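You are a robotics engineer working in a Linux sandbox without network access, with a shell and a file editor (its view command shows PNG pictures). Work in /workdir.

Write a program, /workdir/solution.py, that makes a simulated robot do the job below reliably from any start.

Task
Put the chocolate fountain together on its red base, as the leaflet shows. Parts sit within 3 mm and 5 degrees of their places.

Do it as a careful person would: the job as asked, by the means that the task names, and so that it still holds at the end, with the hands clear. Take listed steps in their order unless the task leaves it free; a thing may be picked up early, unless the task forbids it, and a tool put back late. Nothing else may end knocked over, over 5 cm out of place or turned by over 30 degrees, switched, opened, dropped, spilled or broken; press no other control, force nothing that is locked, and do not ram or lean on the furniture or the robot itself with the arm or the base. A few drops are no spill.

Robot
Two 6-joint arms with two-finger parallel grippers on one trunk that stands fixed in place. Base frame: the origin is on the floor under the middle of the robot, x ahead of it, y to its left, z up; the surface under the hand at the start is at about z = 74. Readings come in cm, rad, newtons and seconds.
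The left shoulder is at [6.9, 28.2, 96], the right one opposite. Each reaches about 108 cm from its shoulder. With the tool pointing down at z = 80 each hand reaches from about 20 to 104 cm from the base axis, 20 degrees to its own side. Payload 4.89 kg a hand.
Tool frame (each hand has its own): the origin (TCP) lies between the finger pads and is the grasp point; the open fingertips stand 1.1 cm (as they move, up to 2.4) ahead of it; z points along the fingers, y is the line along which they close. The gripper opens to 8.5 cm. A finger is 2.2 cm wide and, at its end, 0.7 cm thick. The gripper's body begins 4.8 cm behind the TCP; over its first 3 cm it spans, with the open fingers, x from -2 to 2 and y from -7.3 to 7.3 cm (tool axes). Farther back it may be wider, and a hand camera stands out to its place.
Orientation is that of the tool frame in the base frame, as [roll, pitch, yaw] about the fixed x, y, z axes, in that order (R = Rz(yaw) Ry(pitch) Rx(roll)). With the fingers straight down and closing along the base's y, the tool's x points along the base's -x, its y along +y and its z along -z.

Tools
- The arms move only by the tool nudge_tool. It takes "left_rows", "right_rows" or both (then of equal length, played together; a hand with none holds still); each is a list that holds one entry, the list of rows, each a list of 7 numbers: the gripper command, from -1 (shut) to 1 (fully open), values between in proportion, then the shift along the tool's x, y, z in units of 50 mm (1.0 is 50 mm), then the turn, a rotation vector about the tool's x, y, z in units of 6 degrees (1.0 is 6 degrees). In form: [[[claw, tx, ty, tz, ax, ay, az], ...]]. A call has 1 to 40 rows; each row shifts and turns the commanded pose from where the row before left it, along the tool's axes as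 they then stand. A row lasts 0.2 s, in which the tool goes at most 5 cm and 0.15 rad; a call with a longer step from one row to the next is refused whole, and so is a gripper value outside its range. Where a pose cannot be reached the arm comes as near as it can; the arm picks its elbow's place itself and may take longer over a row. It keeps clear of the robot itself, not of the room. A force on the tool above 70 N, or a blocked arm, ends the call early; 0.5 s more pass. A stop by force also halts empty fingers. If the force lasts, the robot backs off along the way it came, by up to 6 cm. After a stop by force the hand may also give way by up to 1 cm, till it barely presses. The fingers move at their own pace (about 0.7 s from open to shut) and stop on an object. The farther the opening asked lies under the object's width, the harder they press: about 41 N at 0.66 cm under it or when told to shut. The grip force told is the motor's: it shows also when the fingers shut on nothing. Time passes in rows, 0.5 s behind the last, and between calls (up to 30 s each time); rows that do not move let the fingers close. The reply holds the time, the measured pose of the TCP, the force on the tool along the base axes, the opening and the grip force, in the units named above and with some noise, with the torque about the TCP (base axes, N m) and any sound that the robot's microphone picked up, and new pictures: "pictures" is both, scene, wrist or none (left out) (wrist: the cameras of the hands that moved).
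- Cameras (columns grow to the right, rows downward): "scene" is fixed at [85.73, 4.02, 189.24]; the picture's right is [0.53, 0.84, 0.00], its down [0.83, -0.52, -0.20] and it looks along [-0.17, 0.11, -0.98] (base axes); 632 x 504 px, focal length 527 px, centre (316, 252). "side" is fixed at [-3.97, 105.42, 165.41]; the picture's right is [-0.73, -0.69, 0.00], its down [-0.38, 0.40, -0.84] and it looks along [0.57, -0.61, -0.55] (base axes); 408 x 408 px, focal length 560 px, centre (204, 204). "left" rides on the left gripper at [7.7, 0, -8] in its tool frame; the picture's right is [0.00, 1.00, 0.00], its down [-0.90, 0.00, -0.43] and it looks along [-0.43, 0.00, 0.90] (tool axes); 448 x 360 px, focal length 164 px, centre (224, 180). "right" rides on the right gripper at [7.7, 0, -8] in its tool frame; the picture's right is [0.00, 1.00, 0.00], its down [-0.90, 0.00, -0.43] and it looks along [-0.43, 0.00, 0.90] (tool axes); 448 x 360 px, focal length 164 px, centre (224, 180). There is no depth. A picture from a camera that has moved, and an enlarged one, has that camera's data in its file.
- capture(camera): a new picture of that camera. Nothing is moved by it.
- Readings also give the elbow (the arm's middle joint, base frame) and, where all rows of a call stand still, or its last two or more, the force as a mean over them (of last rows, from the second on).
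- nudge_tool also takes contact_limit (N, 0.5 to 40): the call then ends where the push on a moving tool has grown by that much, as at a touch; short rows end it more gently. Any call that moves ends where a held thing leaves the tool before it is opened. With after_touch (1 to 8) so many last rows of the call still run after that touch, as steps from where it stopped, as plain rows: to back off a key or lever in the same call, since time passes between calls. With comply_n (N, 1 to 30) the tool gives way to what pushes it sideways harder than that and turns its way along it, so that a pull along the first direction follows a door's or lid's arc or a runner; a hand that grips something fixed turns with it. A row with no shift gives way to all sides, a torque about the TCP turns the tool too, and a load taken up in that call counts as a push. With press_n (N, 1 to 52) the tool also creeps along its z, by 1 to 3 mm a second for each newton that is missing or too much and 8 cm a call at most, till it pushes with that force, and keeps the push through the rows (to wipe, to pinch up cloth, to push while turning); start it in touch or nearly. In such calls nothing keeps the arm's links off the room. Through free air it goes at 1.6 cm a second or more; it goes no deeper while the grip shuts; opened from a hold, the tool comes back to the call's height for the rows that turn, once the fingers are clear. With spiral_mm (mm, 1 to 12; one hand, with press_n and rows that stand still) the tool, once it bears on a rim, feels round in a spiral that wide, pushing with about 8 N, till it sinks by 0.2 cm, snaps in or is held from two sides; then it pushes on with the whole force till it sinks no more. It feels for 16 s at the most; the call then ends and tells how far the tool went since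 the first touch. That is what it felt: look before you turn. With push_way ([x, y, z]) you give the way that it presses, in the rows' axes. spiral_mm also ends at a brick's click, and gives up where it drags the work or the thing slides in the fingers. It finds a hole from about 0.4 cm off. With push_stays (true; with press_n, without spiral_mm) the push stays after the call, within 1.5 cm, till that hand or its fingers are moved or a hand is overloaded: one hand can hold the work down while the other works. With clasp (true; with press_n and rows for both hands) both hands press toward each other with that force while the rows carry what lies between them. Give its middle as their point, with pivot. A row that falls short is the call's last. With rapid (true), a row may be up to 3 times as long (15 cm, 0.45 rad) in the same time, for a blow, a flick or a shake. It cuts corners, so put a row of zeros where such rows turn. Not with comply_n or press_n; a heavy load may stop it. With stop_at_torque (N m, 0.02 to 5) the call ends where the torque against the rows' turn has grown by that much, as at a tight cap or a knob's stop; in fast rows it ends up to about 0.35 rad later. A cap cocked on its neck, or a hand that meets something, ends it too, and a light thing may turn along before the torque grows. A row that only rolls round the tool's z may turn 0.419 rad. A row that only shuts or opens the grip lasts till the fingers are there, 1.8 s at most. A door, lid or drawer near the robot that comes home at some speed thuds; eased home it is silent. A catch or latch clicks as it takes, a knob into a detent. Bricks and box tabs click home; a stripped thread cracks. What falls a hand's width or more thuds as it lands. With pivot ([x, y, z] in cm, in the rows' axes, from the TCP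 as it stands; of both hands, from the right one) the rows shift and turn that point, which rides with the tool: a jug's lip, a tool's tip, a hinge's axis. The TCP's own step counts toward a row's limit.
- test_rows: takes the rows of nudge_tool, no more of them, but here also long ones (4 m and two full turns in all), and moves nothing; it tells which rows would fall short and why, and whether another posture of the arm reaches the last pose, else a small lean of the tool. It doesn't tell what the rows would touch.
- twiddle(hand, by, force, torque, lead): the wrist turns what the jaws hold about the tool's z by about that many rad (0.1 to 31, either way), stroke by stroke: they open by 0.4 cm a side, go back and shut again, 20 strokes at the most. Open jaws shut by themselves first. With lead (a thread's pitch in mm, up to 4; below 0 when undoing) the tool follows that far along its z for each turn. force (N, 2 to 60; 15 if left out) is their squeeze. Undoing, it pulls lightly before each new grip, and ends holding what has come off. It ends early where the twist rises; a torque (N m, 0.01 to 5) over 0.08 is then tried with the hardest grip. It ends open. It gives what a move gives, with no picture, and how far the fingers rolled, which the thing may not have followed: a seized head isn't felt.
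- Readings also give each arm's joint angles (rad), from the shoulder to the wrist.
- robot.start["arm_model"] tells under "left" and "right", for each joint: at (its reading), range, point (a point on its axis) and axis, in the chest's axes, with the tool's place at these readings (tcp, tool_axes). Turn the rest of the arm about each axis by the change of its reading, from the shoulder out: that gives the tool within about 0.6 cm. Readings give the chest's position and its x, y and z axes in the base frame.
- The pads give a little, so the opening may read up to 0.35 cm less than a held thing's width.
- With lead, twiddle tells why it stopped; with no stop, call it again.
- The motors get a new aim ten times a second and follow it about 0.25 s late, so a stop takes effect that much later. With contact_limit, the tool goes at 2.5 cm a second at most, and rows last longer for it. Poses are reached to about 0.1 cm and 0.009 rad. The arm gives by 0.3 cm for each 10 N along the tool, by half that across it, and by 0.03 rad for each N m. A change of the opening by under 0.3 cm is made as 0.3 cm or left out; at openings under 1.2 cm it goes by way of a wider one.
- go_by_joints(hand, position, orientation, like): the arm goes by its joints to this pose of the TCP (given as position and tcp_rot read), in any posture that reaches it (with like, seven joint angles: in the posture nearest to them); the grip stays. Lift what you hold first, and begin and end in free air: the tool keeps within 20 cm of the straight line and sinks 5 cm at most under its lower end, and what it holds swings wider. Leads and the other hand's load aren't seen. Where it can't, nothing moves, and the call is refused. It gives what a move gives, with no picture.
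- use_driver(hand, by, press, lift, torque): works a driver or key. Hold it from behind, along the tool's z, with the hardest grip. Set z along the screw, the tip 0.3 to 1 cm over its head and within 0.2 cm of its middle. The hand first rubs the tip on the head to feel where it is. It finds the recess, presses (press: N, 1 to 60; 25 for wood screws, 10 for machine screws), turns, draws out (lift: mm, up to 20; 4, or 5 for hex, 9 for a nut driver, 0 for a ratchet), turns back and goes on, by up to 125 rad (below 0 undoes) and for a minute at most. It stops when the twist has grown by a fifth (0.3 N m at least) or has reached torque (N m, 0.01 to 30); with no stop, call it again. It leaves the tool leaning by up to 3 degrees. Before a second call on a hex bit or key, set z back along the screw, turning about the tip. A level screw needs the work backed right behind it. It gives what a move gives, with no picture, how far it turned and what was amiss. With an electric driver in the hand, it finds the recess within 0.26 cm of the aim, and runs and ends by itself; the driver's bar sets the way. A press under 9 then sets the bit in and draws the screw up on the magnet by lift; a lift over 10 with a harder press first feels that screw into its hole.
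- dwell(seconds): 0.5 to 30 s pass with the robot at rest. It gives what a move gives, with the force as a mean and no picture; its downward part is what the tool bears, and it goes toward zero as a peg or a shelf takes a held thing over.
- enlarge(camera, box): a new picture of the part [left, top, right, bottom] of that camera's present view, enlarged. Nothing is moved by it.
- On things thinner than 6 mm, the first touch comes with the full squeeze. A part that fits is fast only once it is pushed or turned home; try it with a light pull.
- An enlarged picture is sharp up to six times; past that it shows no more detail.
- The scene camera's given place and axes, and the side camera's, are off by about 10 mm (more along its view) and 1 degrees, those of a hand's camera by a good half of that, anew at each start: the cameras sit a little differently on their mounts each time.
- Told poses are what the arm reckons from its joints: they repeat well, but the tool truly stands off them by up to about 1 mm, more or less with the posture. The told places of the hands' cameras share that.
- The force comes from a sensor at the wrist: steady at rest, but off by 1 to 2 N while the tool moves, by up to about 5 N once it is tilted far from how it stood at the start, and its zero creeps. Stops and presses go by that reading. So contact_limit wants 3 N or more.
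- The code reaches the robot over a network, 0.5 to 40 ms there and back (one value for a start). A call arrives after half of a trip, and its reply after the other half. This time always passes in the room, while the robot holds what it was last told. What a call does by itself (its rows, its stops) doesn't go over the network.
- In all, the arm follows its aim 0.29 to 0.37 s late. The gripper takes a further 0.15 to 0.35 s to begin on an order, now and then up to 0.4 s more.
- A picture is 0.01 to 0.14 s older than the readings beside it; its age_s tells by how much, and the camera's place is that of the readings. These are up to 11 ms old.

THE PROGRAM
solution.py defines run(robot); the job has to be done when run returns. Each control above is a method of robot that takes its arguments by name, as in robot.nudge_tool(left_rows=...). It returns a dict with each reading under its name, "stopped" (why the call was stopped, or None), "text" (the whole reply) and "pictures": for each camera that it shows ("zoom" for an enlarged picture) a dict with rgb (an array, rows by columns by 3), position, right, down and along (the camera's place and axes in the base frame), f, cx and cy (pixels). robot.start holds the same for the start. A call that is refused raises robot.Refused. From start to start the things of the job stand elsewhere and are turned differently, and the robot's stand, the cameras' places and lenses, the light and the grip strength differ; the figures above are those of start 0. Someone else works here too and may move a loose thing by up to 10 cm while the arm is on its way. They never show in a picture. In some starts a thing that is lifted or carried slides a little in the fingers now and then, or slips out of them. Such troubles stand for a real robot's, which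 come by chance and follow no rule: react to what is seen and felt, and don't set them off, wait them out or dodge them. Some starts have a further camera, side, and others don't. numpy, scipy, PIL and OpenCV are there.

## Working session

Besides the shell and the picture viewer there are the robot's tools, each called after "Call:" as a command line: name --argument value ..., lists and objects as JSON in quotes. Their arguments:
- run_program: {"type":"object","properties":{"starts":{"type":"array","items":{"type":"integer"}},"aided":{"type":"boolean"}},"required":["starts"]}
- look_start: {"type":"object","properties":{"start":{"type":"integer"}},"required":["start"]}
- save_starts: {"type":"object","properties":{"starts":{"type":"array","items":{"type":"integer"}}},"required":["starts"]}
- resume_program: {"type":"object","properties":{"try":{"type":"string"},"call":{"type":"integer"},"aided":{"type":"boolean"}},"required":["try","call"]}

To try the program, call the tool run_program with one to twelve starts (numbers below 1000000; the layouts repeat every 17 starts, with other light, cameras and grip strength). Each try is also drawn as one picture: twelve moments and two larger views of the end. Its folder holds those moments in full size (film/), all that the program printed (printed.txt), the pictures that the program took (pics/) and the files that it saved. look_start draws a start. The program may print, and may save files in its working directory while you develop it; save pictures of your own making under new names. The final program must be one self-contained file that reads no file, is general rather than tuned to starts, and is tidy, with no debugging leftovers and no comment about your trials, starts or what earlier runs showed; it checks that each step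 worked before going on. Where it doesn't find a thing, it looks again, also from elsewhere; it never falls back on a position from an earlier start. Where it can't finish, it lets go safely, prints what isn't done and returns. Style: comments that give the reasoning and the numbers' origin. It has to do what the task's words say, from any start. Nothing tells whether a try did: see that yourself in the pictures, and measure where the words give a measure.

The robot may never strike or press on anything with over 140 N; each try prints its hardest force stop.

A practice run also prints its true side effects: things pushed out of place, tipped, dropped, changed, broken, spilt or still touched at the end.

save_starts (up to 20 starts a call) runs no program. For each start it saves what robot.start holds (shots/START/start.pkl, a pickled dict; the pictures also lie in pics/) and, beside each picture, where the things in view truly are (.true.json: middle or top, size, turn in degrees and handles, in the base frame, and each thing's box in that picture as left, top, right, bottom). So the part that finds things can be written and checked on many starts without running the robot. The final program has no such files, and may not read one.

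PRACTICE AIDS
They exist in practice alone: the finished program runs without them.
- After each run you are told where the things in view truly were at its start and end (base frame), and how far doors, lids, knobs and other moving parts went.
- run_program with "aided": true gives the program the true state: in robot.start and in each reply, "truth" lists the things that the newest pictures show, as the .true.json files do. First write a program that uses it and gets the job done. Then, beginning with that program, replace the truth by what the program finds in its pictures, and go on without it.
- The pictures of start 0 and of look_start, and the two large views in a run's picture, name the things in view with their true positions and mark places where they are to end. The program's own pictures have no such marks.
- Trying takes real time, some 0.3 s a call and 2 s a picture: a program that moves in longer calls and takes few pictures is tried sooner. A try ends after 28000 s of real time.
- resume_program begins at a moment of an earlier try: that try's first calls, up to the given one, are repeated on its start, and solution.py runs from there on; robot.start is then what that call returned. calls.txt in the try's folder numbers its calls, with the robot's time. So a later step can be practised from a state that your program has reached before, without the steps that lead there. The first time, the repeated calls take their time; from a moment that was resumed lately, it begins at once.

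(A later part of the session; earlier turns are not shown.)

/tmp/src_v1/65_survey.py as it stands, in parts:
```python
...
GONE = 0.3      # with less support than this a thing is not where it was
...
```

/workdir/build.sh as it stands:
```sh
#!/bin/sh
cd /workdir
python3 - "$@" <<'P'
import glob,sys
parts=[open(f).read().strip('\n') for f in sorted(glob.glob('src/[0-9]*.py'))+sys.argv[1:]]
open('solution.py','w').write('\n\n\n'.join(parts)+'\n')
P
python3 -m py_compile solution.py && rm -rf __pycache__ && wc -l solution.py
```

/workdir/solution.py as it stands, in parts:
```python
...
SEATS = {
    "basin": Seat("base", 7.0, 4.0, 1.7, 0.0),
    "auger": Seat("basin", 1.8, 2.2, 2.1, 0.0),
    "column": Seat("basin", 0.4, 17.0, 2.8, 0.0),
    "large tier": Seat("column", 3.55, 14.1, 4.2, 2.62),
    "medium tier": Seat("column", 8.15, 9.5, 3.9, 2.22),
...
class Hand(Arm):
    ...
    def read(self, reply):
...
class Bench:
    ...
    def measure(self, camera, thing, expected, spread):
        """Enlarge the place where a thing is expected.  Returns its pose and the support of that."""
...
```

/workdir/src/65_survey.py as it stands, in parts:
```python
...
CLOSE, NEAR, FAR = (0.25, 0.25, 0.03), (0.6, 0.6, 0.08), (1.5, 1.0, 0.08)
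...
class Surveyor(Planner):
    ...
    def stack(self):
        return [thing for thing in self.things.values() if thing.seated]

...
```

```bash
cd /workdir && sed -n 1010,1500p solution.py
```

```text
# Support of a thing that counts as seen.  Chrome mirrors the wood, which can make half of an outline
# vanish, so less will do where it is expected.  Bare wood or a wrong thing gives 0.1 to 0.4.
SURE, FAINT, GONE = 0.55, 0.43, 0.3
BY_SIZE = ("basin", "base", "large tier", "medium tier", "small tier", "column", "crown", "auger")


class Bench:
    """The table with its things, and the looking that keeps their poses true."""

    def __init__(self, robot):
        self.things = make_things()
        self.hands = [Hand(robot, "left"), Hand(robot, "right")]
        self.scene = Camera(robot, "scene")
        self.board = None

    def floor(self, points, rim=0.0):
        """Height of the board or table under points; rim widens the board."""
        on_board = (np.abs(self.board.into(points)[..., :2]) < BOARD_HALF + rim).all(-1)
        return np.where(on_board, BOARD, TABLE)

    def table(self, step, rim=0.0):
        """A grid of points on the table and board, this far from the table's edge."""
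        x, y = (np.arange(low + rim, high - rim, step) for low, high in zip(TABLE_FROM, TABLE_TO))
        points = self.board.out(np.stack(np.meshgrid(x, y, 0.0), -1)[:, :, 0])
        return np.dstack([points[..., :2], self.floor(points)])

    def others(self, *but):
        return [(thing.shape, thing.pose) for thing in self.things.values()
                if thing.pose and thing not in but]

    def covers(self):
        """The arms, as things that hide."""
        balls = [hand.balls(hand.q, hand_balls(hand.opening)) for hand in self.hands]
        return [(Balls(centres[0], radii), Pose([0, 0, 0])) for centres, radii, _ in balls]

    def in_view(self, camera, thing, pose):
        """The share of the thing, at this pose, that the camera can see now."""
        return camera.view(covers=self.covers()).share(thing.shape, pose, self.others(thing))

    def measure(self, camera, thing, expected, spread):
        """Enlarge the place where a thing is expected.  Returns its pose and the support of that."""
        covers, others = self.covers(), self.others(thing)
        shown = camera.view(covers=covers).edges(thing.shape, expected, others, 1.5)[0]
        picture = camera.picture(covers, shown, 0.5 + 2 * spread[0]) if len(shown) > 10 else None
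        if picture is None:
            return expected, 0.0
        return pin_down(picture, thing.shape, expected, spread, others)

    def props(self, thing, pose):
        """What could bear the thing: its gap to the nearest other, and its height over the board."""
        balls = thing.shape.balls()
        centres = pose.out(balls[:, :3])
        gap = min(((other.distance(place.into(centres)) - balls[:, 3]).min()
                   for other, place in self.others(thing)), default=np.inf)
        return gap, pose.out(thing.shape.hull())[:, 2].min() - BOARD

    def settled(self, thing, pose, camera):
        """A picture tells a thing's direction best; take its distance from the top that it rests on."""
        def slid(pose):
            hull = pose.out(shape.hull(24))
            return pose.shifted((self.floor(hull, -0.8) - hull[:, 2]).max() * sight / sight[2])

        shape, lean = thing.shape, angle(pose.z, UP)
        rest = min(thing.rests, key=lambda rest: abs(rest - lean))
        sight = pose.out(shape.middle) - camera.view().pose.p
        gap, height = self.props(thing, pose)
        # The fixed camera tells a distance only to some 2 cm; there an odd lean has to show a prop.
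        propped = gap < 0.7 if camera.hand else gap < 2.5 and thing.fell and abs(rest - lean) > 0.15
        grounded = height < 4 and not propped
        flat = abs(rest - lean) < 0.025
        if grounded:
            pose = slid(slid(pose))
            hull = pose.out(shape.hull(24))
            foot = hull[hull[:, 2] < hull[:, 2].min() + 1.2]
            # A long part shows its lean badly; only across the board's edge can it have an odd one.
            flat |= shape.height > 8 and np.ptp([self.floor(foot, rim) for rim in (-0.5, 0.5)]) == 0
        if flat:
            pose = posed(shape, pose.out(shape.middle),
                         np.sin(rest) * unit(pose.z * [1, 1, 0]) + np.cos(rest) * UP, pose)
        return slid(pose) if grounded else pose

    def colours(self, picture):
        """Masks of what is neither wood nor board, and of pale paper, by the colours in this light."""
        warm, red = warmth(picture)
        points = self.table(2.0, 3.0)
        points = points[picture.shows(picture.project(points))]
        board, wood = points[points[:, 2] == BOARD], points[points[:, 2] == TABLE]
        blue = np.percentile(picture.sample(warm, board), 30) if len(board) > 30 else -0.45
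        brown, bright = (np.median(picture.sample(image, wood)) if len(wood) > 30 else usual
                         for image, usual in ((warm, 0.55), (red, 220)))
        share = (warm - blue) / (brown - blue)
        foreign = (share > 0.25) & ((share < 0.75) | (red < 0.65 * bright))
        return foreign, (share > 0.3) & (share < 0.85) & (red > 0.55 * bright)

    def unexplained(self, picture):
        """A mask of the picture without the things whose places are known."""
        free = np.ones(picture.size[::-1], np.uint8)
        for shape, pose in self.others():
            hull = pose.out(shape.hull())
            hull = hull[picture.pose.into(hull)[:, 2] > 3]
            if len(hull) > 2:
                outline = cv2.convexHull(np.int32(picture.project(hull) + 0.5))
                cv2.fillConvexPoly(free, outline, 0)
                cv2.polylines(free, [outline], True, 0, 3)
        return free

    def patches(self, picture):
        """For each foreign patch in a wide picture: a close-up, and the table's spots behind it."""
        # Thin lines of mixed colour, as along the board's edge, are no things.
        foreign = cv2.morphologyEx(self.colours(picture)[0] * self.unexplained(picture),
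                                   cv2.MORPH_OPEN, np.ones((3, 3), np.uint8))
        grid = self.table(0.5, 2.0)
        marked = picture.shows(picture.project(grid)) & (picture.sample(foreign, grid) > 0)
        for arm, _ in picture.covers:
            marked[marked] = ~arm.hides(grid[marked], picture.pose.p)
        marked = cv2.morphologyEx(np.uint8(marked), cv2.MORPH_OPEN, np.ones((2, 2), np.uint8))
        # Fill in the bores, and the sides that mirror the wood.
        marked = cv2.dilate(marked, np.ones((3, 3), np.uint8))
        marked = cv2.morphologyEx(marked, cv2.MORPH_CLOSE, DISC)
        count, labels = cv2.connectedComponents(marked)
        patches = [grid[labels == label] for label in range(1, count)]
        patches = sorted((spots for spots in patches if len(spots) > 30), key=len)[-14:]
        patches = [(picture.camera.picture(picture.covers, spots, 5.0), spots) for spots in patches]
        return [(close_up, spots) for close_up, spots in patches if close_up]

    def search(self, picture, things, leasts=(SURE, FAINT)):
        """Look for the lost ones of these things, the largest first, on the table in a wide picture."""
        patches = [] if all(thing.pose for thing in things) else self.patches(picture)
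        for least, thing in product(leasts, things):
            if thing.pose:
                continue
            free = self.unexplained(picture)
            patches = [(close_up, spots[picture.sample(free, spots) > 0])
                       for close_up, spots in patches]
            if thing.name == "auger" and not thing.fell:
                # The thin auger is told best by the white disc that it stands on.
                both = self.identify(patches, Thing("auger on its stand", Auger(on_stand=True)), least)
                if both:
                    self.things["stand"].pose, thing.pose = both, both.shifted(0.6 * UP)
            thing.pose = thing.pose or self.identify(patches, thing, least)
        return patches

    def identify(self, patches, thing, least):
        """The pose of the thing at rest in one of these patches, or None."""
        guesses = []
        for (close_up, spots), lean in product(patches, thing.rests):
            if len(spots) > 15 and (thing.fell or lean < UPSIDE_DOWN):
                sights = spots - close_up.pose.p
                middles = spots + thing.shape.level(lean) * sights / sights[:, 2:]
                guesses += [(score - 0.1 * (lean > 0 and not thing.fell), pose, close_up.camera)
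                            for score, pose in sweep(close_up, thing.shape, lean, middles)]
        return self.confirm(thing, guesses, least)

    def confirm(self, thing, guesses, least):
        """The best of these (score, pose, camera), each checked in a picture of its own; or None."""
        best, most = None, least
        for _, guess, camera in sorted(guesses, key=lambda guess: -guess[0])[:6]:
            pose, support = self.measure(camera, thing, guess, (0.5, 1.2, 0.1))
            # A few edges of a mostly hidden thing can be met by chance.
            support *= min(1.0, 2 * self.in_view(camera, thing, pose))
            # The leaflet's drawings fit well too, but only by a part that would float in the air.
            gap, height = self.props(thing, pose)
            if support > most and not (thing.fell and gap > 1.2 and height > 4):
                best, most = self.settled(thing, pose, camera), support
            if most > SURE + 0.07 and not thing.fell:    # upside down it looks much the same
                break
        return best


# ---------------------------------------------------------------------------------------------
# Planning grips and ways
# ---------------------------------------------------------------------------------------------

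DOWN = np.diag([1.0, -1.0, -1.0])       # a tool pointing down, its camera toward x
SPINS = Pose(np.zeros((24, 3)), turn(np.radians(np.arange(0, 360, 15))[:, None] * UP))
LIFT = 5.0              # straight up after a grip: the auger's peg is 2 cm long
CRUISE = 95.0           # the tallest loose part ends at 92.6
CARRY = 82.0            # the flat ones end at 80

# tool: the tool's pose in the thing's frame.  width: of the wall that it holds.
Grip = namedtuple("Grip", "tool width cost")


def grips(thing, flipped=False):
    """Ways to hold a thing by its walls, from along its axis to across it; flipped, from below."""
    # A long part is best seen, and hangs best, in line with the tool.  For a ring a lean of
    # 45 degrees puts the camera on its axis, to look through it at what it goes on.
    top = thing.shape.height
    best = 0.0 if top > 8 else np.radians(45)
    frame = Pose(top * UP, DOWN) if flipped else Pose([0, 0, 0])
    for rank, (radius, low, high) in enumerate(thing.walls):
        if flipped:
            low, high = top - high, top - low
        for lean in np.radians(np.arange(-110, 111, 10)):       # above zero the camera is on top
            axes = turn([0, -lean, 0]) @ DOWN
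            # The tips reach past the axis, by less on a wall so thin that they would meet the table.
            past = min(1.1, 0.55 * radius) if abs(lean) > 0.5 else 1.1
            # The pad's lowest corner (it is 2.2 wide) stays 0.25 above the wall's foot.
            corner = past * abs(np.cos(lean)) + 1.1 * abs(np.sin(lean))
            height = max((low + high) / 2, low + 0.25 + corner)
            place = height * UP - (fingertip(2 * radius) - past) * axes[:, 2]
            yield Grip(frame @ Pose(place, axes), 2 * radius, 0.3 * rank + 0.8 * abs(lean - best))


def brim_grips(thing):
    """Ways to pinch an overturned tier's wall just inside its rim."""
    slope = 0.35 + 0.055 * thing.shape.radius       # the wider the tier, the flatter its wall
    wall = Pose([thing.shape.radius - 0.15, 0, 0], turn([0, -slope, 0])) @ Pose(0.5 * UP)
    for side, slant in product((-1, 1), np.radians(np.arange(-70, 71, 10))):
        axes = turn([slant, 0, 0]) @ turn(side * np.pi / 2 * UP)
        yield Grip(wall @ Pose((0.7 - fingertip(0.5)) * axes[:, 2], axes), 0.6, abs(slant))


def end_grips(thing):
    """Ways to hold the lying crown by its two ends, for where there is no room beside it."""
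    height = thing.shape.height
    for side, past in product((-1, 1), (0.5, -0.7)):
        axes = turn([0, -np.pi / 2, 0]) @ turn(side * np.pi / 2 * UP)
        place = thing.shape.middle + (past - fingertip(height)) * axes[:, 2]
        yield Grip(Pose(place, axes), height, 1 - past)


def gape(grip):
    """The opening for coming and going: 1 cm to spare on each side."""
    return min(grip.width + 2.0, OPEN)


class Planner(Bench):
    """Chooses hands, grips and ways that keep clear of the things and of the joints' limits."""

    def gaps(self, hand, q, balls, obstacles, floor=True):
        """For each row of joint angles: the least gap, beyond the room to keep, to the obstacles."""
        centres, radii, keep = hand.balls(q, balls)
        gaps = np.full(centres.shape[:2], 50.0)
        if floor:
            beside = (np.abs(self.board.into(centres)[..., :2]) - BOARD_HALF - 0.5).max(-1)
            gaps = np.minimum(centres[..., 2] - TABLE, np.maximum(centres[..., 2] - BOARD, beside))
        for shape, pose in obstacles:
            gaps = np.minimum(gaps, shape.distance(pose.into(centres)))
        return (gaps - radii - keep).min(1)

    def strangers(self, hand, *but):
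        """The things, and the other arm's hand and forearm at rest, as obstacles for this hand."""
        other = self.hands[hand is self.hands[0]]
        centres = np.vstack([other.rest.out(np.outer([-2, -12, -22, -32], UP)),
                             other.frames(other.joints(other.rest)[0])[1][0, :9:2]])
        obstacles = self.others(*but) + [(Balls(centres, 11.0), Pose([0, 0, 0]))]
        if any(thing.fell and not thing.pose for thing in self.things.values()):
            # Till a fallen part is found, it may stick out of the basin anywhere.
            obstacles.append((Balls(np.outer([12, 20], UP), 12.0), self.things["base"].pose))
        return obstacles

    def stance(self, hand, thing, grip, pose, rise, like=None):
        """The best (cost, tool pose) for this grip on the thing at pose, or None.

        The open hand has to come and go, and the shut one to go straight up by rise.
        """
        across = unit(np.cross(pose.z, UP + [1e-3, 0, 0]))      # so that one spin closes level
        tools = Pose(pose.p, np.c_[np.cross(across, pose.z), across, pose.z]) @ SPINS @ grip.tool
        ways = ([backed_off(tools, by) for by in (0, 1.5, 4, BACK_OFF)]
                + [tools.shifted(by * UP) for by in np.linspace(0, rise, 4)])
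        q, slack = map(np.array, zip(*map(hand.joints, ways)))
        # Except on a brim the fingers should close about level, lest the thing lie on one of them.
        slack, tilt = slack.min(0), np.abs(tools.R[:, 2, 1]) * (grip.width > 1)
        fit_for = np.flatnonzero((slack > 0) & (tilt < 0.8))
        # The part and the stack that it goes on are measured closely; the rest less so.
        near = [thing] + [other for other in self.things.values() if other.seated and other.pose
                          and np.linalg.norm((other.pose.p - pose.p)[:2]) < 2]
        stack, itself = [(other.shape, other.pose) for other in near[1:]], [(thing.shape, pose)]
        wide, shut = hand_balls(gape(grip)), hand_balls(grip.width + 0.3)
        if hand.load is thing:
            itself = []
        checks = [(0, shut, stack + itself), (0, wide, stack + itself), (1, wide, stack + itself),
                  (2, wide, stack + itself), (5, shut, stack), (6, shut, stack), (7, shut, stack)]
        for way, balls, obstacles in checks:
            if len(fit_for):
                fit_for = fit_for[self.gaps(hand, q[way, fit_for], balls, obstacles) > 0]
        if not len(fit_for):
            return None
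        gaps = self.gaps(hand, q[[0, 2, 3, 5, 7]][:, fit_for].reshape(-1, 6), wide,
                         self.strangers(hand, *near), False).reshape(5, -1).min(0)
        behind_pads = self.gaps(hand, q[0, fit_for], wide[wide[:, 4] > 0.2], stack + itself)
        # Room counts most; then come the joints' limits, a short turn of the wrist, and the near hand.
        costs = 0.0 if like is None else np.linalg.norm(tools.R[fit_for] - like.R, axis=(1, 2))
        costs += (99 * (gaps < 0.1) + 2.0 * np.exp(-gaps / 0.8) + np.exp(-behind_pads / 0.4)
                  + tilt[fit_for] + 0.6 * np.exp(-slack[fit_for] / 0.15)
                  + 0.08 * np.abs(q[0, fit_for] - hand.q)[:, 3:].sum(1)
                  + 0.02 * np.maximum(-hand.side * pose.p[1], 0))
        return (costs.min(), tools[fit_for[costs.argmin()]]) if costs.min() < 99 else None

    def holds(self, thing, pose, rise, choices):
        """The cost of each of the choices (hand, grip) that can hold the thing at pose."""
        costs = {}
        for hand, grip in choices:
            # Held far from its middle, a lying part swings down between the pads; the auger is light.
            lever = abs(grip.tool.p[2] - thing.shape.middle[2]) * np.sin(angle(pose.z, UP))
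            steady = lever < 5.0 or thing.name == "auger"
            stance = steady and self.stance(hand, thing, grip, pose, rise)
            if stance:
                costs[hand, grip] = stance[0] + 0.25 * lever
        return costs

    def seat_of(self, thing):
        seat = SEATS[thing.name]
        return Pose(self.things[seat.guide].pose.p + seat.height * UP)

    def clearing(self, thing):
        """How far a thing has to go straight up before it may go sideways."""
        way = self.seat_of(thing).p - thing.pose.p
        on_stack = np.linalg.norm(way[:2]) < 2.5
        return max(LIFT, on_stack * (way[2] + SEATS[thing.name].free + 2.0))

    def resting_places(self, thing):
        """Poses in which the thing could be put down: a list for each open spot, the handiest first."""
        shape = thing.shape
        leans = thing.righting if thing.overturned else [x for x in thing.rests if x < UPSIDE_DOWN]
        axes = [np.sin(lean) * heading(way) + np.cos(lean) * UP
                for lean in leans for way in np.radians(np.arange(0, 360, 30 if lean else 360))]
        spots = self.table(2.0, 12.0).reshape(-1, 3)
        room = np.min([other.distance(pose.into(spots + 2 * UP))
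                       for other, pose in self.others(thing)], 0)
        # Clear of the board's edge, of the other things, and of the robot's trunk.
        level = self.floor(spots, shape.reach + 1.5) == self.floor(spots, -shape.reach - 1.5)
        free = level & (room > shape.radius + 2.0) & (spots[:, 0] > 42)
        spots, room = spots[free], room[free]
        handy = [62, 0.5 * thing.middle[1]]     # in the middle of the arms' reach
        merit = np.minimum(room, 16) - 0.25 * np.linalg.norm(spots[:, :2] - handy, axis=1)
        for spot in spots[best_apart(spots, merit, 8, 12.0)]:
            yield [posed(shape, spot + shape.level(angle(axis, UP)) * UP, axis) for axis in axes]

    def plan(self, thing, taken=None):
        """The hand and the grip to take a thing with, and a stopover unless that grip can seat it.

        taken: the (hand, grip) that it already hangs in; then it is the stopover that is wanted.
        """
        def cheapest(first, second):
            return min(((first[choice] + second[choice] + choice[1].cost, choice)
                        for choice in first if choice in second), key=lambda item: item[0],
                       default=(np.inf, None))

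        choices = list(product(self.hands, grips(thing)))
        goal = self.holds(thing, self.seat_of(thing), SEATS[thing.name].free + 2.0, choices)
        if thing.overturned:
            from_below = brim_grips(thing) if "tier" in thing.name else grips(thing, flipped=True)
            choices += product(self.hands, from_below)
        if thing.name == "crown":
            choices += product(self.hands, end_grips(thing))
        start = {taken: 0.0} if taken else self.holds(thing, thing.pose, self.clearing(thing), choices)
        best = (*cheapest(start, goal), None)
        for count, poses in enumerate(self.resting_places(thing) if start and best[1] is None else ()):
            for pose in poses if count < 3 or best[1] is None else ():
                cost, choice = cheapest(start, self.holds(thing, pose, LIFT, start))
                if cost < best[0]:
                    # An overturned part may take two stopovers, so any step toward upright will do.
                    cost += (2 * angle(pose.z, UP) if thing.overturned
                             else cheapest(self.holds(thing, pose, LIFT, goal), goal)[0])
                    if cost < best[0]:
                        best = cost, choice, pose
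        if best[1] is None:
            raise Mishap(f"no hand can take the {thing.name} to its seat")
        return (*best[1], best[2])

    def filling(self, hand):
        """The balls of the hand and of what it holds."""
        balls = hand_balls(hand.opening)
        if hand.load:
            load = hand.load.shape.balls()
            balls = np.vstack([balls, np.c_[hand.held.out(load[:, :3]), load[:, 3:]]])
        return balls

    def route(self, hand, goal):
        """The corners, as joint angles, of a clear way to the goal: up, across and down."""
        balls, obstacles = self.filling(hand), self.strangers(hand, hand.load)
        first, last = hand.joints(hand.aim)[0], hand.joints(goal)[0]
        ends = self.gaps(hand, np.array([first, last]), balls, obstacles)

        def cost(way):
            """Its length, with narrow places counted many times over."""
            q = np.vstack([np.linspace(a, b, 16) for a, b in zip(way, way[1:])])
            tools, gaps = hand.frames(q)[0], self.gaps(hand, q, balls, obstacles)
            # Near its ends a way may be as narrow as it is there.
            needed = np.minimum.reduce([np.full(len(q), 1.5)] + [
                end - 0.3 + 0.1 * np.linalg.norm(tools.p - pose.p, axis=1)
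                for end, pose in zip(ends, (hand.aim, goal))])
            steps = np.linalg.norm(np.diff(tools.p, axis=0), axis=1)
            price = 1 + 20 * np.exp(-np.maximum(gaps, 0) / 1.5)
            if hand.load:       # should it fall, the lower the better
                price += 0.15 * ((tools @ hand.held @ Pose(hand.load.shape.middle)).p[:, 2] - TABLE)
            return steps @ price[1:] + 1e6 * (gaps < needed).any()

        def raised(pose, height):
            """With all of the hand above height: straight up, or aside if room or reach demand it."""
            rise = max(height - (pose.out(balls[:, :3])[:, 2] - balls[:, 3]).min(), 0)
            asides = np.vstack([np.outer([0, 4, 8, 14, 20], unit(hand.shoulder - pose.p)),
                                5 * heading(np.arange(6) * np.pi / 3)])
            q, slack = hand.joints(Pose(pose.p + rise * UP + asides, [pose.R] * len(asides)))
            start = hand.joints(pose)[0]
            return min(q[slack > -0.05], key=lambda top: cost([start, top]), default=start)

        heights = [CARRY, CARRY + 6] * bool(hand.load) + [CRUISE, CRUISE + 8, CRUISE + 16, CRUISE + 26]
        ups, downs = ([raised(pose, height) for height in heights] for pose in (hand.aim, goal))
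        ways = [[first, up, down, last] for up in ups for down in downs]
        arch = np.array([0, -0.3, 0, 0, 0, 0])      # the shoulder lifts the way's middle
        ways += [[first, up, (up + down) / 2 + arch, down, last] for up, down in zip(ups, downs)]
        back = (hand.aim.p - goal.p) * [1, 1, 0]
        if np.linalg.norm(back) < 16:
            ways.append([first, last])
        if hand.load:
            # To a high goal a load may stay low, and rise beside the stack.
            for far in (9, 14, 19):
                beside = goal.shifted(min(far, np.linalg.norm(back)) * unit(back))
                low = beside.shifted(min(hand.frames(ups[0])[0].p[0, 2] - goal.p[2], 0) * UP)
                (high, low), slack = hand.joints(Pose([beside.p, low.p], [goal.R] * 2))
                if slack.min() > 0:
                    ways += [[first, ups[0], high, last], [first, ups[0], low, high, last]]
        best = min(ways, key=cost)
        if cost(best) > 1e6:
            raise Mishap(f"the {hand.name} arm has no clear way")
        return best

    def go(self, hand, goal, before_descent=None):
        """Move a hand through free air, the other one being out of the way."""
        for other in self.hands:
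            if other is not hand and goal is not hand.rest:
                self.go(other, other.rest)
        far, askew = hand.aim.gap(goal)
        if far > 0.3 or askew > 0.02:
            way = self.route(hand, goal)
            if before_descent and len(way) > 2:
                hand.by_joints(way[:-1])
                before_descent()
                way = way[-2:]
            hand.by_joints(way)


# ---------------------------------------------------------------------------------------------
# Looking round
# ---------------------------------------------------------------------------------------------

# How far a thing may be from where it is expected: sideways, in height (cm) and in lean (rad).
CLOSE, NEAR, FAR = (0.25, 0.25, 0.03), (0.6, 0.6, 0.08), (1.5, 1.0, 0.08)

# told: the camera's pose as the robot tells it.  seen: the thing's pose in the camera's frame.
Sighting = namedtuple("Sighting", "camera told thing seen")


def adjust(sightings, base):
    """Set the cameras' mounts and the things' poses so that the sightings agree.

    Returns each sighting's misfit, in units of what is usual.
    """
    cameras = list({sighting.camera: None for sighting in sightings})
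    things = list({sighting.thing: None for sighting in sightings})

    def unpack(x):
        poses = Pose(x[0::2], turn(x[1::2]))
        return ({camera: poses[i] for i, camera in enumerate(cameras)},
                {thing: poses[-1 - i].shifted(thing.middle) for i, thing in enumerate(things)})

    def misfits(x):
        mounts, middles = unpack(x.reshape(-1, 3))
        rows = []
        for camera, told, thing, seen in sightings:
            due = (told @ mounts[camera]).inverse() @ middles[thing]
            middle = seen.out(thing.shape.middle)
            off, sight = due.p - middle, unit(middle)
            # The direction to a thing is told better than its distance, and better from near.
            across, along, lean = (0.06, 0.15, 0.008) if camera.hand else (0.1, 1.5, 0.04)
            rows.append(np.r_[np.cross(sight, off) / across, sight @ off / along,
                              (due.z - seen.z) / lean])
        return np.array(rows)

    def all_misfits(x):
        mounts, middles = unpack(x.reshape(-1, 3))
        # The mounts are off by about 1 cm and 1 degree; the base stands flat on the board.
        usual = np.tile([2.0, 2.0, 2.0, 0.03, 0.03, 0.03], len(cameras)), np.full(6 * len(things), 50.0)
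        flat = middles.get(base, Pose(base.middle))
        return np.r_[misfits(x).ravel(), x / np.concatenate(usual), flat.z[:2] / 0.003,
                     (flat.p[2] - BOARD - base.shape.middle[2]) / 0.06]

    x = np.zeros(6 * (len(cameras) + len(things)))
    for loss in ("soft_l1", "cauchy"):
        x = least_squares(all_misfits, x, loss=loss, f_scale=1.5, x_scale="jac", max_nfev=40).x
    worst = np.abs(misfits(x)).max(1)
    mounts, middles = unpack(x.reshape(-1, 3))
    for camera, mount in mounts.items():
        camera.mount = mount
    for thing, middle in middles.items():
        thing.pose = posed(thing.shape, middle.p, middle.z)
    return worst
```

```bash
cd /workdir && sed -n 1500,2000p solution.py
```

```text
class Surveyor(Planner):
    """Moves the arms so that the cameras can find the things, and calibrates the cameras."""

    looks = 0       # counts the searches by hand, so that each one is made from other places

    def stack(self):
        return [thing for thing in self.things.values() if thing.seated]

    def loose(self):
        return [self.things[name] for name in BY_SIZE if not self.things[name].seated]

    def to_do(self):
        return [self.things[name] for name in ("base", *SEATS) if not self.things[name].seated]

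    def shift_stack(self, by):
        for thing in self.stack():
            thing.pose = thing.pose.shifted(by * [1, 1, 0])

    def find_stack(self, cameras):
        """Look for the stack within a shove's length of its place, by its widest part."""
        widest = max(self.stack(), key=lambda thing: thing.shape.radius)
        grid = np.mgrid[-11:11:0.4, -11:11:0.4, 0:1].reshape(3, -1).T + widest.middle
        for camera in cameras:
            picture = camera.picture(self.covers(), grid, widest.shape.radius)
            for _, guess in sweep(picture, widest.shape, 0.0, grid) if picture else []:
                shift = guess.p - widest.pose.p
                self.shift_stack(shift)
                pose, support = self.measure(camera, widest, widest.pose, (0.5, 0.2, 0.01))
                self.shift_stack(pose.p - widest.pose.p if support > SURE else -shift)
                if support > SURE:
                    return True
        return False

    def park(self):
        for hand in self.hands:
            self.go(hand, hand.rest)

    def map_table(self, picture):
        self.board = find_board(picture)
        if self.board is None:
            raise Mishap("the board is not to be seen")
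        leaflet = self.things["leaflet"]
        leaflet.pose = find_leaflet(picture, leaflet.shape, self.colours(picture)[1], self.board)

    def threaded(self, camera, thing):
        """Guesses for a part that has fallen on to its guide: all the way, or caught askew."""
        random, count = np.random.default_rng(0), 60000
        leans = random.uniform(0, 1, (count, 1)) ** 2       # up to 45 degrees, mostly small ones
        axes = unit(UP + leans * heading(random.uniform(0, 2 * np.pi, count)))
        feet = random.uniform([-1.5, -1.5, -0.5], [1.5, 1.5, SEATS[thing.name].free], (count, 3))
        middles = self.seat_of(thing).p + feet + axes * thing.shape.height / 2
        picture = camera.picture(self.covers(), middles[:300], thing.shape.radius + 2)
        if picture is None:
            return []
        picture.rub_out(self.others())
        return [(score, pose, camera) for score, pose in tumbled(picture, thing.shape, middles, axes)]

    def survey(self):
        """With the arms out of the way, check every thing's place and look for the lost ones."""
        self.park()
        picture = self.scene.picture(self.covers())
        in_view = self.find_stack([self.scene])
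        for thing in self.loose():
            if thing.pose and self.measure(self.scene, thing, thing.pose, CLOSE)[1] < SURE:
                thing.pose = None
            if thing is self.to_do()[0] and thing.fell and not thing.pose:
                thing.pose = self.confirm(thing, self.threaded(self.scene, thing)[:3], SURE + 0.1)
        # Only the part that went on last can have been knocked off by itself.
        last = self.stack()[-1]
        if in_view and last.name in SEATS and self.measure(self.scene, last, last.pose, CLOSE)[1] < GONE:
            last.pose, last.seated, last.fell = None, False, True
        self.search(picture, [thing for thing in self.loose() if not thing.fell])
        self.search(picture, self.loose(), [SURE + 0.07])

    def look_for(self, thing):
        """Look for a part with the hands' cameras: at the stack, then over each half of the table.

        Having fallen it may lie on or against other things, at any lean.
        """
        thing.pose, thing.fell = None, True
        self.looks += 1
        around = np.mgrid[-11:11:0.5, -11:11:0.5, 0:1].reshape(3, -1).T
        tops = [top.middle - UP + around[np.linalg.norm(around, axis=1) < top.shape.radius + 2]
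                for top in self.stack()[1:] or self.stack() if top.shape.radius > 4]
        hands = self.hands[::-1] if self.looks % 2 else self.hands
        places = [(hand, tops[-1].mean(0) + thing.shape.middle, tops) for hand in hands]
        places += [(hand, self.board.out([0, 35 * hand.side, 0]), []) for hand in hands]
        for hand, target, tops in places:
            tools = self.viewpoints(hand, target, 3)
            if not tools:
                continue
            self.go(hand, tools[self.looks % 3])
            picture = hand.camera.picture(self.covers())
            patches = self.search(picture, [thing], [SURE + 0.07])
            for spots in tops:
                frame = np.vstack([spots, spots + thing.shape.height * UP])
                patches.append((hand.camera.picture(picture.covers, frame, 4.0), spots))
            guesses = self.threaded(hand.camera, thing)[:2] if tops and not thing.pose else []
            for close_up, spots in patches if not thing.pose else ():
                if close_up and len(spots) > 15:
                    close_up.rub_out(self.others())
                    guesses += [(score, pose, hand.camera)
                                for score, pose in scatter(close_up, thing.shape, spots)]
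            thing.pose = thing.pose or self.confirm(thing, guesses, SURE)
            if thing.pose:
                return
        raise Mishap(f"the {thing.name} is not to be seen")

    def viewpoints(self, hand, target, count):
        """Poses of the tool, turned as differently as may be, from which the camera sees the target."""
        leans = np.array([(x, y, 0) for x in (-0.4, 0, 0.4) for y in (-0.4, 0, 0.4)])
        axes = (SPINS.R[:, None] @ turn(leans) @ DOWN).reshape(-1, 3, 3)
        cameras = Pose(np.zeros((len(axes), 3)), axes) @ hand.camera.on_tool
        for far in (30, 35, 40, 45, 50):        # the nearest that leaves some choice
            places = target - far * cameras.z - cameras.p
            places[:, 2] = np.maximum(places[:, 2], CRUISE + 5)
            q, slack = hand.joints(Pose(places, axes))
            free = ((slack > 0.1) & (np.abs(q[:, 5]) < 1.3)
                    & (self.gaps(hand, q, hand_balls(OPEN), self.strangers(hand)) > 3))
            if free.sum() >= 10:
                break
        else:
            return []
        tools, q = Pose(places[free], axes[free]), q[free]
        chosen = [np.abs(q - hand.q).sum(1).argmin()]
        while len(chosen) < count:
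            apart = np.linalg.norm(tools.R[:, None] - tools.R[chosen], axis=(2, 3))
            apart += 1.5 * np.linalg.norm(tools.z[:, None] - tools.z[chosen], axis=2)
            chosen.append(apart.min(1).argmax())
        return [tools[i] for i in sorted(chosen, key=lambda i: q[i, 5] * np.sign(-q[chosen[0], 5]))]

    def calibrate(self):
        """Learn how the cameras truly sit, by looking at the three largest things from all sides."""
        def sight(camera):
            for thing in marks:
                pose, support = self.measure(camera, thing, thing.pose, FAR)
                if support > SURE:
                    view = camera.view()
                    sightings.append(Sighting(camera, view.told, thing, view.pose.inverse() @ pose))

        self.park()
        picture = self.scene.picture(self.covers())
        self.map_table(picture)
        base, marks, sightings = self.things["base"], [self.things[name] for name in BY_SIZE[:3]], []
        for thing in marks:
            thing.pose = None
        self.search(picture, marks)
        for hand in self.hands:         # what the fixed camera has missed, the hands look for
            for tool in self.viewpoints(hand, self.board.out([0, 15 * hand.side, 0]), 3):
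                if not all(thing.pose for thing in marks):
                    self.go(hand, tool)
                    self.search(hand.camera.picture(self.covers()), marks)
        if not all(thing.pose for thing in marks):
            raise Mishap("the base, the basin or the large tier is not to be seen")
        sight(self.scene)
        for hand in self.hands:
            for tool in self.viewpoints(hand, base.middle, 5 + self.looks):
                self.go(hand, tool)
                sight(hand.camera)
        self.looks += 1
        misfits = adjust(sightings, base)
        self.map_table(picture)     # anew, now that the fixed camera's true place is known
        for hand in self.hands:
            views = {sighting.told.p.tobytes() for sighting, misfit in zip(sightings, misfits)
                     if sighting.camera is hand.camera and misfit < 4}
            if len(views) < 4:
                raise Mishap(f"the {hand.name} camera's views do not agree")

    def see(self, hand, thing, spreads):
        """The pose of a thing in the hand's camera, sought ever farther from where it was."""
        best, most = None, FAINT
        for spread in spreads:
            pose, support = self.measure(hand.camera, thing, thing.pose, spread)
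            middle = pose.out(thing.shape.middle)
            if support > (most if np.linalg.norm((middle - thing.middle)[:2]) < 0.6 else SURE):
                best, most = posed(thing.shape, middle, pose.z, thing.pose), support
            if most > SURE:
                break
        if best is None:
            raise Mishap(f"the {hand.name} hand does not see the {thing.name}")
        return best if thing is hand.load else self.settled(thing, best, hand.camera)

    def check_neighbours(self, hand, goal, but):
        """Whatever a shove of 10 cm could have put in the hand's way must still be in its place."""
        q, balls = hand.joints(goal)[0], self.filling(hand)
        for thing in self.loose():
            if not thing.pose or thing is but:
                continue
            near = self.gaps(hand, q, balls, [(thing.shape, thing.pose)], False) <= 10
            supports = [self.measure(camera, thing, thing.pose, NEAR)[1]
                        for camera in (hand.camera, self.scene)
                        if near and self.in_view(camera, thing, thing.pose) > 0.6]
            if supports and max(supports) < GONE:
                raise Mishap(f"the {thing.name} has been moved")


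# ---------------------------------------------------------------------------------------------
# The job
# ---------------------------------------------------------------------------------------------

TOUCH = 4.0     # N: the force reading is off by up to 2 N while the tool moves
TRIES = 10      # for each part


class Job(Surveyor):
    """Fetches and seats one part after another; a step that fails raises a Mishap."""

    def __init__(self, robot):
        super().__init__(robot)
        self.setbacks = 0       # since a part was last taken up or seated
        # A picture that makes no sense can also upset the arithmetic.
        self.troubles = Mishap, robot.Refused, ValueError

    def begin(self):
        """Get to know the cameras and the table.  The base stays where it stands."""
        if self.board is None:
            # The hands start well above all the parts, and their way to the rest leads upward.
            for hand in self.hands:
                hand.by_joints([hand.q, hand.joints(hand.rest)[0]])
        self.calibrate()
        self.things["base"].seated = True
        self.survey()

    def fetch(self, hand, thing, grip):
        """Take a thing up, unless a close look shows that it is on its seat or wants another grip."""
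        rise = self.clearing(thing)
        tool = self.stance(hand, thing, grip, thing.pose, rise)[1]
        self.go(hand, backed_off(tool), lambda: self.check_neighbours(hand, tool, thing))
        hand.gape = gape(grip)
        hand.set_opening(hand.gape)
        thing.pose = self.see(hand, thing, (NEAR, FAR))
        if thing.fell:      # from afar its two ends may have been mixed up
            both = [(0, pose, hand.camera)
                    for pose in (thing.pose, posed(thing.shape, thing.middle, -thing.pose.z))]
            thing.pose = self.confirm(thing, both, SURE) or thing.pose
        stance = self.stance(hand, thing, grip, thing.pose, rise, tool)
        if self.sits(thing) or stance is None:
            self.setbacks = 0
            return
        tool, planned = stance[1], thing.pose
        self.go(hand, backed_off(tool))
        hand.straight(backed_off(tool, 3.5))
        # A last look from near, which also shows if it has been moved meanwhile.
        thing.pose = self.see(hand, thing, (CLOSE, NEAR))
        tool = thing.pose @ planned.inverse() @ tool
        hand.straight(backed_off(tool, 2.7))
        if hand.straight(tool, 0.5, contact_limit=2 * TOUCH):
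            hand.straight(backed_off(tool, 3.5))
            raise Mishap(f"the fingers met something on the way to the {thing.name}")
        hand.set_opening(0.0)
        if abs(hand.opening - grip.width) > min(0.6, grip.width - 0.05):
            hand.let_go()
            raise Mishap(f"the fingers did not close on the {thing.name}")
        hand.take(thing)
        self.setbacks = 0
        if hand.straight(hand.aim.shifted(rise * UP), 1.0):
            raise Mishap(f"the {thing.name} did not come up")

    def see_load(self, hand):
        """Measure how the load sits in the fingers."""
        load = hand.load
        try:
            load.pose = self.see(hand, load, (CLOSE, (0.5, 0.5, 0.2)))
        except Mishap:
            # It may have slid between the pads, nestled to them, or swung about the line between them.
            moves = np.random.default_rng(0).uniform(-1, 1, (80000, 6)) * [2.0, 0.3, 2.0, 0.3, 2.0, 0.0]
            poses = hand.pose @ Pose(moves[:, :3], turn(moves[:, 3:])) @ hand.held
            load.pose = shortlist(hand.camera.picture(self.covers()), load.shape,
                                  (poses @ Pose(load.shape.middle)).p, poses.z,
                                  (0.3, 0.3, 0.5 / load.shape.reach), 100)[0][1]
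            load.pose = self.see(hand, load, (NEAR, FAR))
        hand.held = hand.pose.inverse() @ load.pose

    def see_guide(self, hand, spread):
        """Measure where the load has to go on; that part's height and plumb axis are known."""
        seat = SEATS[hand.load.name]
        guide, entry = self.things[seat.guide], (seat.height + seat.tight + seat.mouth) * UP
        pose, support = self.measure(hand.camera, guide, guide.pose, (spread, 0.1, 0.003))
        shift = pose.out(entry) - guide.pose.out(entry)
        # Past the load little of it shows, so an unexpected shift needs better support.
        seen = support > SURE + 0.15 * (np.linalg.norm(shift[:2]) > 1.7 * spread)
        if seen:
            self.shift_stack(shift)
        return seen

    def lookout(self, hand, hover):
        """The pose at or beside hover from which the load hides least of its guide."""
        load, guide = hand.load, self.things[SEATS[hand.load.name].guide]
        asides = np.vstack([far * heading(np.arange(8) * np.pi / 4) for far in (4, 8, 12)] + [0 * UP])
        fingers, balls = hand_balls(hand.opening), self.filling(hand)
        obstacles = self.strangers(hand, load)

        def share(aside):
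            tool = hover.shifted(aside)
            q, slack = hand.joints(tool)
            if aside.any() and (slack < 0 or self.gaps(hand, q, balls, obstacles) < 1.0):
                return -1.0
            view = hand.camera.view(tool, [(Balls(fingers[:, :3], fingers[:, 3]), tool)])
            others = self.others(load, guide) + [(load.shape, tool @ hand.held)]
            return view.share(guide.shape, guide.pose, others)

        shares = np.array([share(aside) for aside in asides])
        merits = shares / max(shares.max(), 0.01) - 0.04 * np.linalg.norm(asides, axis=1)
        return hover.shifted(asides[merits.argmax()])

    def to_seat(self, load):
        """The way from the mouth of the load's bore to where that will be on the seat."""
        mouth = SEATS[load.name].mouth * UP
        return self.seat_of(load).out(mouth) - load.pose.out(mouth)

    def steer(self, hand, height, aside=0.0, step=2.0, **options):
        """Take the load to this height over its seat.

        The arm stays a steady millimetre or so off its aim, so the step is reckoned from the readings.
        """
        goal = hand.aim.shifted(self.to_seat(hand.load) + aside + height * UP)
        return hand.straight(goal, step, **options)

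    def line_up(self, hand, height):
        """Look at the load and its guide, and bring it plumb, to this height over its seat."""
        load = hand.load
        for _ in range(4):
            self.see_load(hand)
            self.see_guide(hand, 0.15)
            way, lean = self.to_seat(load), angle(load.pose.z, UP)
            if lean > 0.3:
                break
            if lean > 0.012 or np.linalg.norm(way[:2]) > 0.2 or height + way[2] > -0.5:
                # The arm ends most exactly after a straight stretch, so all else comes before that.
                mouth = load.pose.out(SEATS[load.name].mouth * UP)
                plumb = hand.aim.turned(swing(load.pose.z, UP), mouth)
                if hand.straight(plumb.shifted(way + (height + 0.8) * UP), 1.5):
                    break
            if lean < 0.04 and np.linalg.norm(way[:2]) < 0.4 and not self.steer(hand, height):
                return
        raise Mishap(f"the {load.name} does not come in line with its seat")

    def slide_on(self, hand):
        """Lower the load through the narrow part of its way.  If it bears on the rim, try beside."""
        load, tight = hand.load, SEATS[hand.load.name].tight
        # Tries about 1 mm apart, which is the play.
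        rings = [far * heading(np.arange(count) * 2 * np.pi / count)
                 for far, count in ((0.1, 6), (0.2, 10))]
        for aside in np.vstack([0 * UP, *rings]):
            if aside.any():
                self.steer(hand, tight + 1.2, aside)
                self.steer(hand, tight + 0.5, aside)
            free = hand.force
            # The arm gives, so going 3.5 mm too far presses with no more than some 15 N.
            if self.steer(hand, tight - 0.35, aside, 0.5):
                break
            if (hand.force - free)[2] < TOUCH:
                down = hand.aim.shifted(self.to_seat(load)[2] * UP)
                if not (hand.straight(down.shifted(0.4 * UP), 0.45, contact_limit=2 * TOUCH)
                        or hand.straight(down.shifted(-0.8 * UP), 0.2, contact_limit=TOUCH)):
                    raise Mishap(f"the {load.name} meets no seat")
                if self.to_seat(load)[2] > -0.4:
                    return
            # An early touch may also mean that the load has slid in the fingers.
            self.see_load(hand)
            if self.to_seat(load)[2] > -0.3:
                return
        raise Mishap(f"the {load.name} does not go down on its seat")

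    def seat(self, hand, tool):
        """Put the load on its seat, which takes the tool to about this pose, and see that it sits."""
        thing, seat = hand.load, SEATS[hand.load.name]
        self.go(hand, self.lookout(hand, tool.shifted((seat.free + 2.8) * UP)))
        if not (self.see_guide(hand, 0.3) or self.see_guide(hand, 1.0)):
            self.find_stack([hand.camera, self.scene])
            raise Mishap(f"the {seat.guide} was not where it had been")
        self.line_up(hand, seat.free + 2.0)
        if self.steer(hand, seat.tight + 1.3, 0.0, 0.5, contact_limit=TOUCH):
            raise Mishap(f"the {thing.name} caught on something")
        self.line_up(hand, seat.tight + 0.5)
        self.slide_on(hand)
        hand.let_go()
        thing.pose = self.see(hand, thing, (CLOSE, NEAR))
        if not self.sits(thing):
            raise Mishap(f"the {thing.name} does not sit right")

    def sits(self, thing):
        """Count the thing as seated if it is seen at its seat.

        The guides leave it 1 mm of play; if it has caught on one, it stands over 1 cm too high.
        """
        off = thing.middle - self.seat_of(thing).out(thing.shape.middle)
        plumb = angle(thing.pose.z, UP) < np.radians(4)
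        if plumb and np.linalg.norm(off[:2]) < 0.35 and abs(off[2]) < 0.5:
            thing.pose = self.seat_of(thing).shifted(off * [1, 1, 0])
            thing.seated, self.setbacks = True, 0
        return thing.seated

    def put_down(self, hand, grip, pose):
        """Set the load down at a stopover, from where a better grip can take it."""
        thing = hand.load
        tool = self.stance(hand, thing, grip, pose, LIFT)[1]
        self.go(hand, tool.shifted(LIFT * UP), lambda: self.check_neighbours(hand, tool, thing))
        self.see_load(hand)
        # Make up for its turning in the fingers, unless the wrist would then meet the table.
        resting = posed(thing.shape, pose.out(thing.shape.middle), pose.z, thing.pose)
        exact = resting @ hand.held.inverse()
        if self.gaps(hand, hand.joints(exact)[0], hand_balls(hand.opening), self.others(thing)) > 0:
            tool = exact
        hand.straight(tool.shifted(LIFT * UP))
        hand.straight(tool.shifted(-0.8 * UP), 0.3, contact_limit=TOUCH)
        if grip.width < 1:
            self.leave_brim(hand)
        hand.let_go()
        if min(abs(angle(pose.z, UP) - rest) for rest in thing.rests) < 0.01:
            thing.pose = self.see(hand, thing, (NEAR, FAR))
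        else:
            self.survey()       # it has tipped over

    def leave_brim(self, hand):
        """Opened, the lower finger still bears a brim: slope it by 45 degrees and draw it out low."""
        place = hand.aim.p + 5.0 * unit((hand.aim.p - hand.load.middle) * [1, 1, 0])
        place[2] = self.floor(place, 3.0) + 4.5
        sloped = swing(hand.aim.z, unit(unit(hand.aim.z * [1, 1, 0]) - UP)) @ hand.aim.R
        hand.load = None
        hand.set_opening(hand.gape)
        hand.straight(Pose(place, sloped), 0.7, contact_limit=3 * TOUCH)

    def set_down_by_touch(self, hand):
        """Lower the load till something bears it, so that it never falls from the opening fingers."""
        above = hand.load.pose.out(hand.load.shape.hull())[:, 2].min() - TABLE
        hand.straight(hand.aim.shifted(-(above + 3.0) * UP), 0.45, contact_limit=TOUCH)
        hand.let_go()

    def work_on(self, thing):
        """Take a part as far toward its seat as one grip allows."""
        if thing.name == "base":
            return self.begin()
        if not any(hand.load for hand in self.hands):
            # If it keeps failing, the fixed camera may be mistaken; the hands take turns with it.
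            if not thing.pose or self.setbacks in range(2, TRIES, 2):
                self.look_for(thing)
            hand, grip, _ = self.plan(thing)
            self.fetch(hand, thing, grip)
        for hand in self.hands:
            if hand.load:
                self.see_load(hand)
                grip = Grip(hand.held.inverse(), hand.opening, 0.0)
                rise = SEATS[thing.name].free + 2.0
                stance = self.stance(hand, thing, grip, self.seat_of(thing), rise)
                if stance and self.setbacks < 3:
                    self.seat(hand, stance[1])
                else:
                    self.put_down(*self.plan(thing, (hand, grip)))

    def recover(self):
        """After a mishap: lift a load clear of the stack, or else look round afresh."""
        self.setbacks += 1
        for hand in self.hands:
            if hand.load and self.setbacks < 5:
                clear = hand.aim.shifted(self.clearing(hand.load) * UP)
                hand.straight(clear, 0.5, contact_limit=3 * TOUCH)
                return
            if hand.load:
                self.set_down_by_touch(hand)
        if self.stack():
            self.survey()

    def assemble(self):
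        """Work on the first part that is not in place, till none is left or it has had its tries."""
        tries, troubled = Counter(), False
        while self.to_do() and tries[self.to_do()[0]] < TRIES:
            tries[self.to_do()[0]] += 1
            try:
                if troubled:
                    self.recover()
                troubled = False
                self.work_on(self.to_do()[0])
                if not self.to_do():
                    self.survey()       # the last look, with the hands clear
            except self.troubles as mishap:
                print(f"Setback: {mishap}.")
                troubled = True

    def withdraw(self):
        """Set down by touch what is still held, and get the hands clear."""
        for hand in self.hands:
            if hand.load:
                self.set_down_by_touch(hand)
        self.park()


def run(robot):
    job = Job(robot)
    job.assemble()
    try:
        job.withdraw()
    except job.troubles as mishap:
        print(f"The hands may not be clear: {mishap}.")
    missing = ", ".join(thing.name for thing in job.to_do() if thing.name in SEATS)
    print(f"Not in place: {missing}." if missing else "The fountain is put together.")
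```

```bash
cd /workdir && python3 - <<'P'
f='src/65_survey.py'
s=open(f).read()
old="""        last = self.stack()[-1]
        if in_view and last.name in SEATS and self.measure(self.scene, last, last.pose, CLOSE)[1] < GONE:
            last.pose, last.seated, last.fell = None, False, True
"""
new="""        top = self.stack()[-1]
        if in_view and top.name in SEATS and self.measure(self.scene, top, top.pose, CLOSE)[1] < GONE:
            top.pose, top.seated, top.fell = None, False, True
"""
assert s.count(old)==1
open(f,'w').write(s.replace(old,new))
P
./build.sh && awk '{ if (length($0) > 104) print FILENAME": "FNR": "length($0) }' solution.py; cp solution.py dev/clean_a.py; md5sum solution.py
```

```text
1997 solution.py
e1f6f2a2ae5dca9f872662cd0b21c479  solution.py
```

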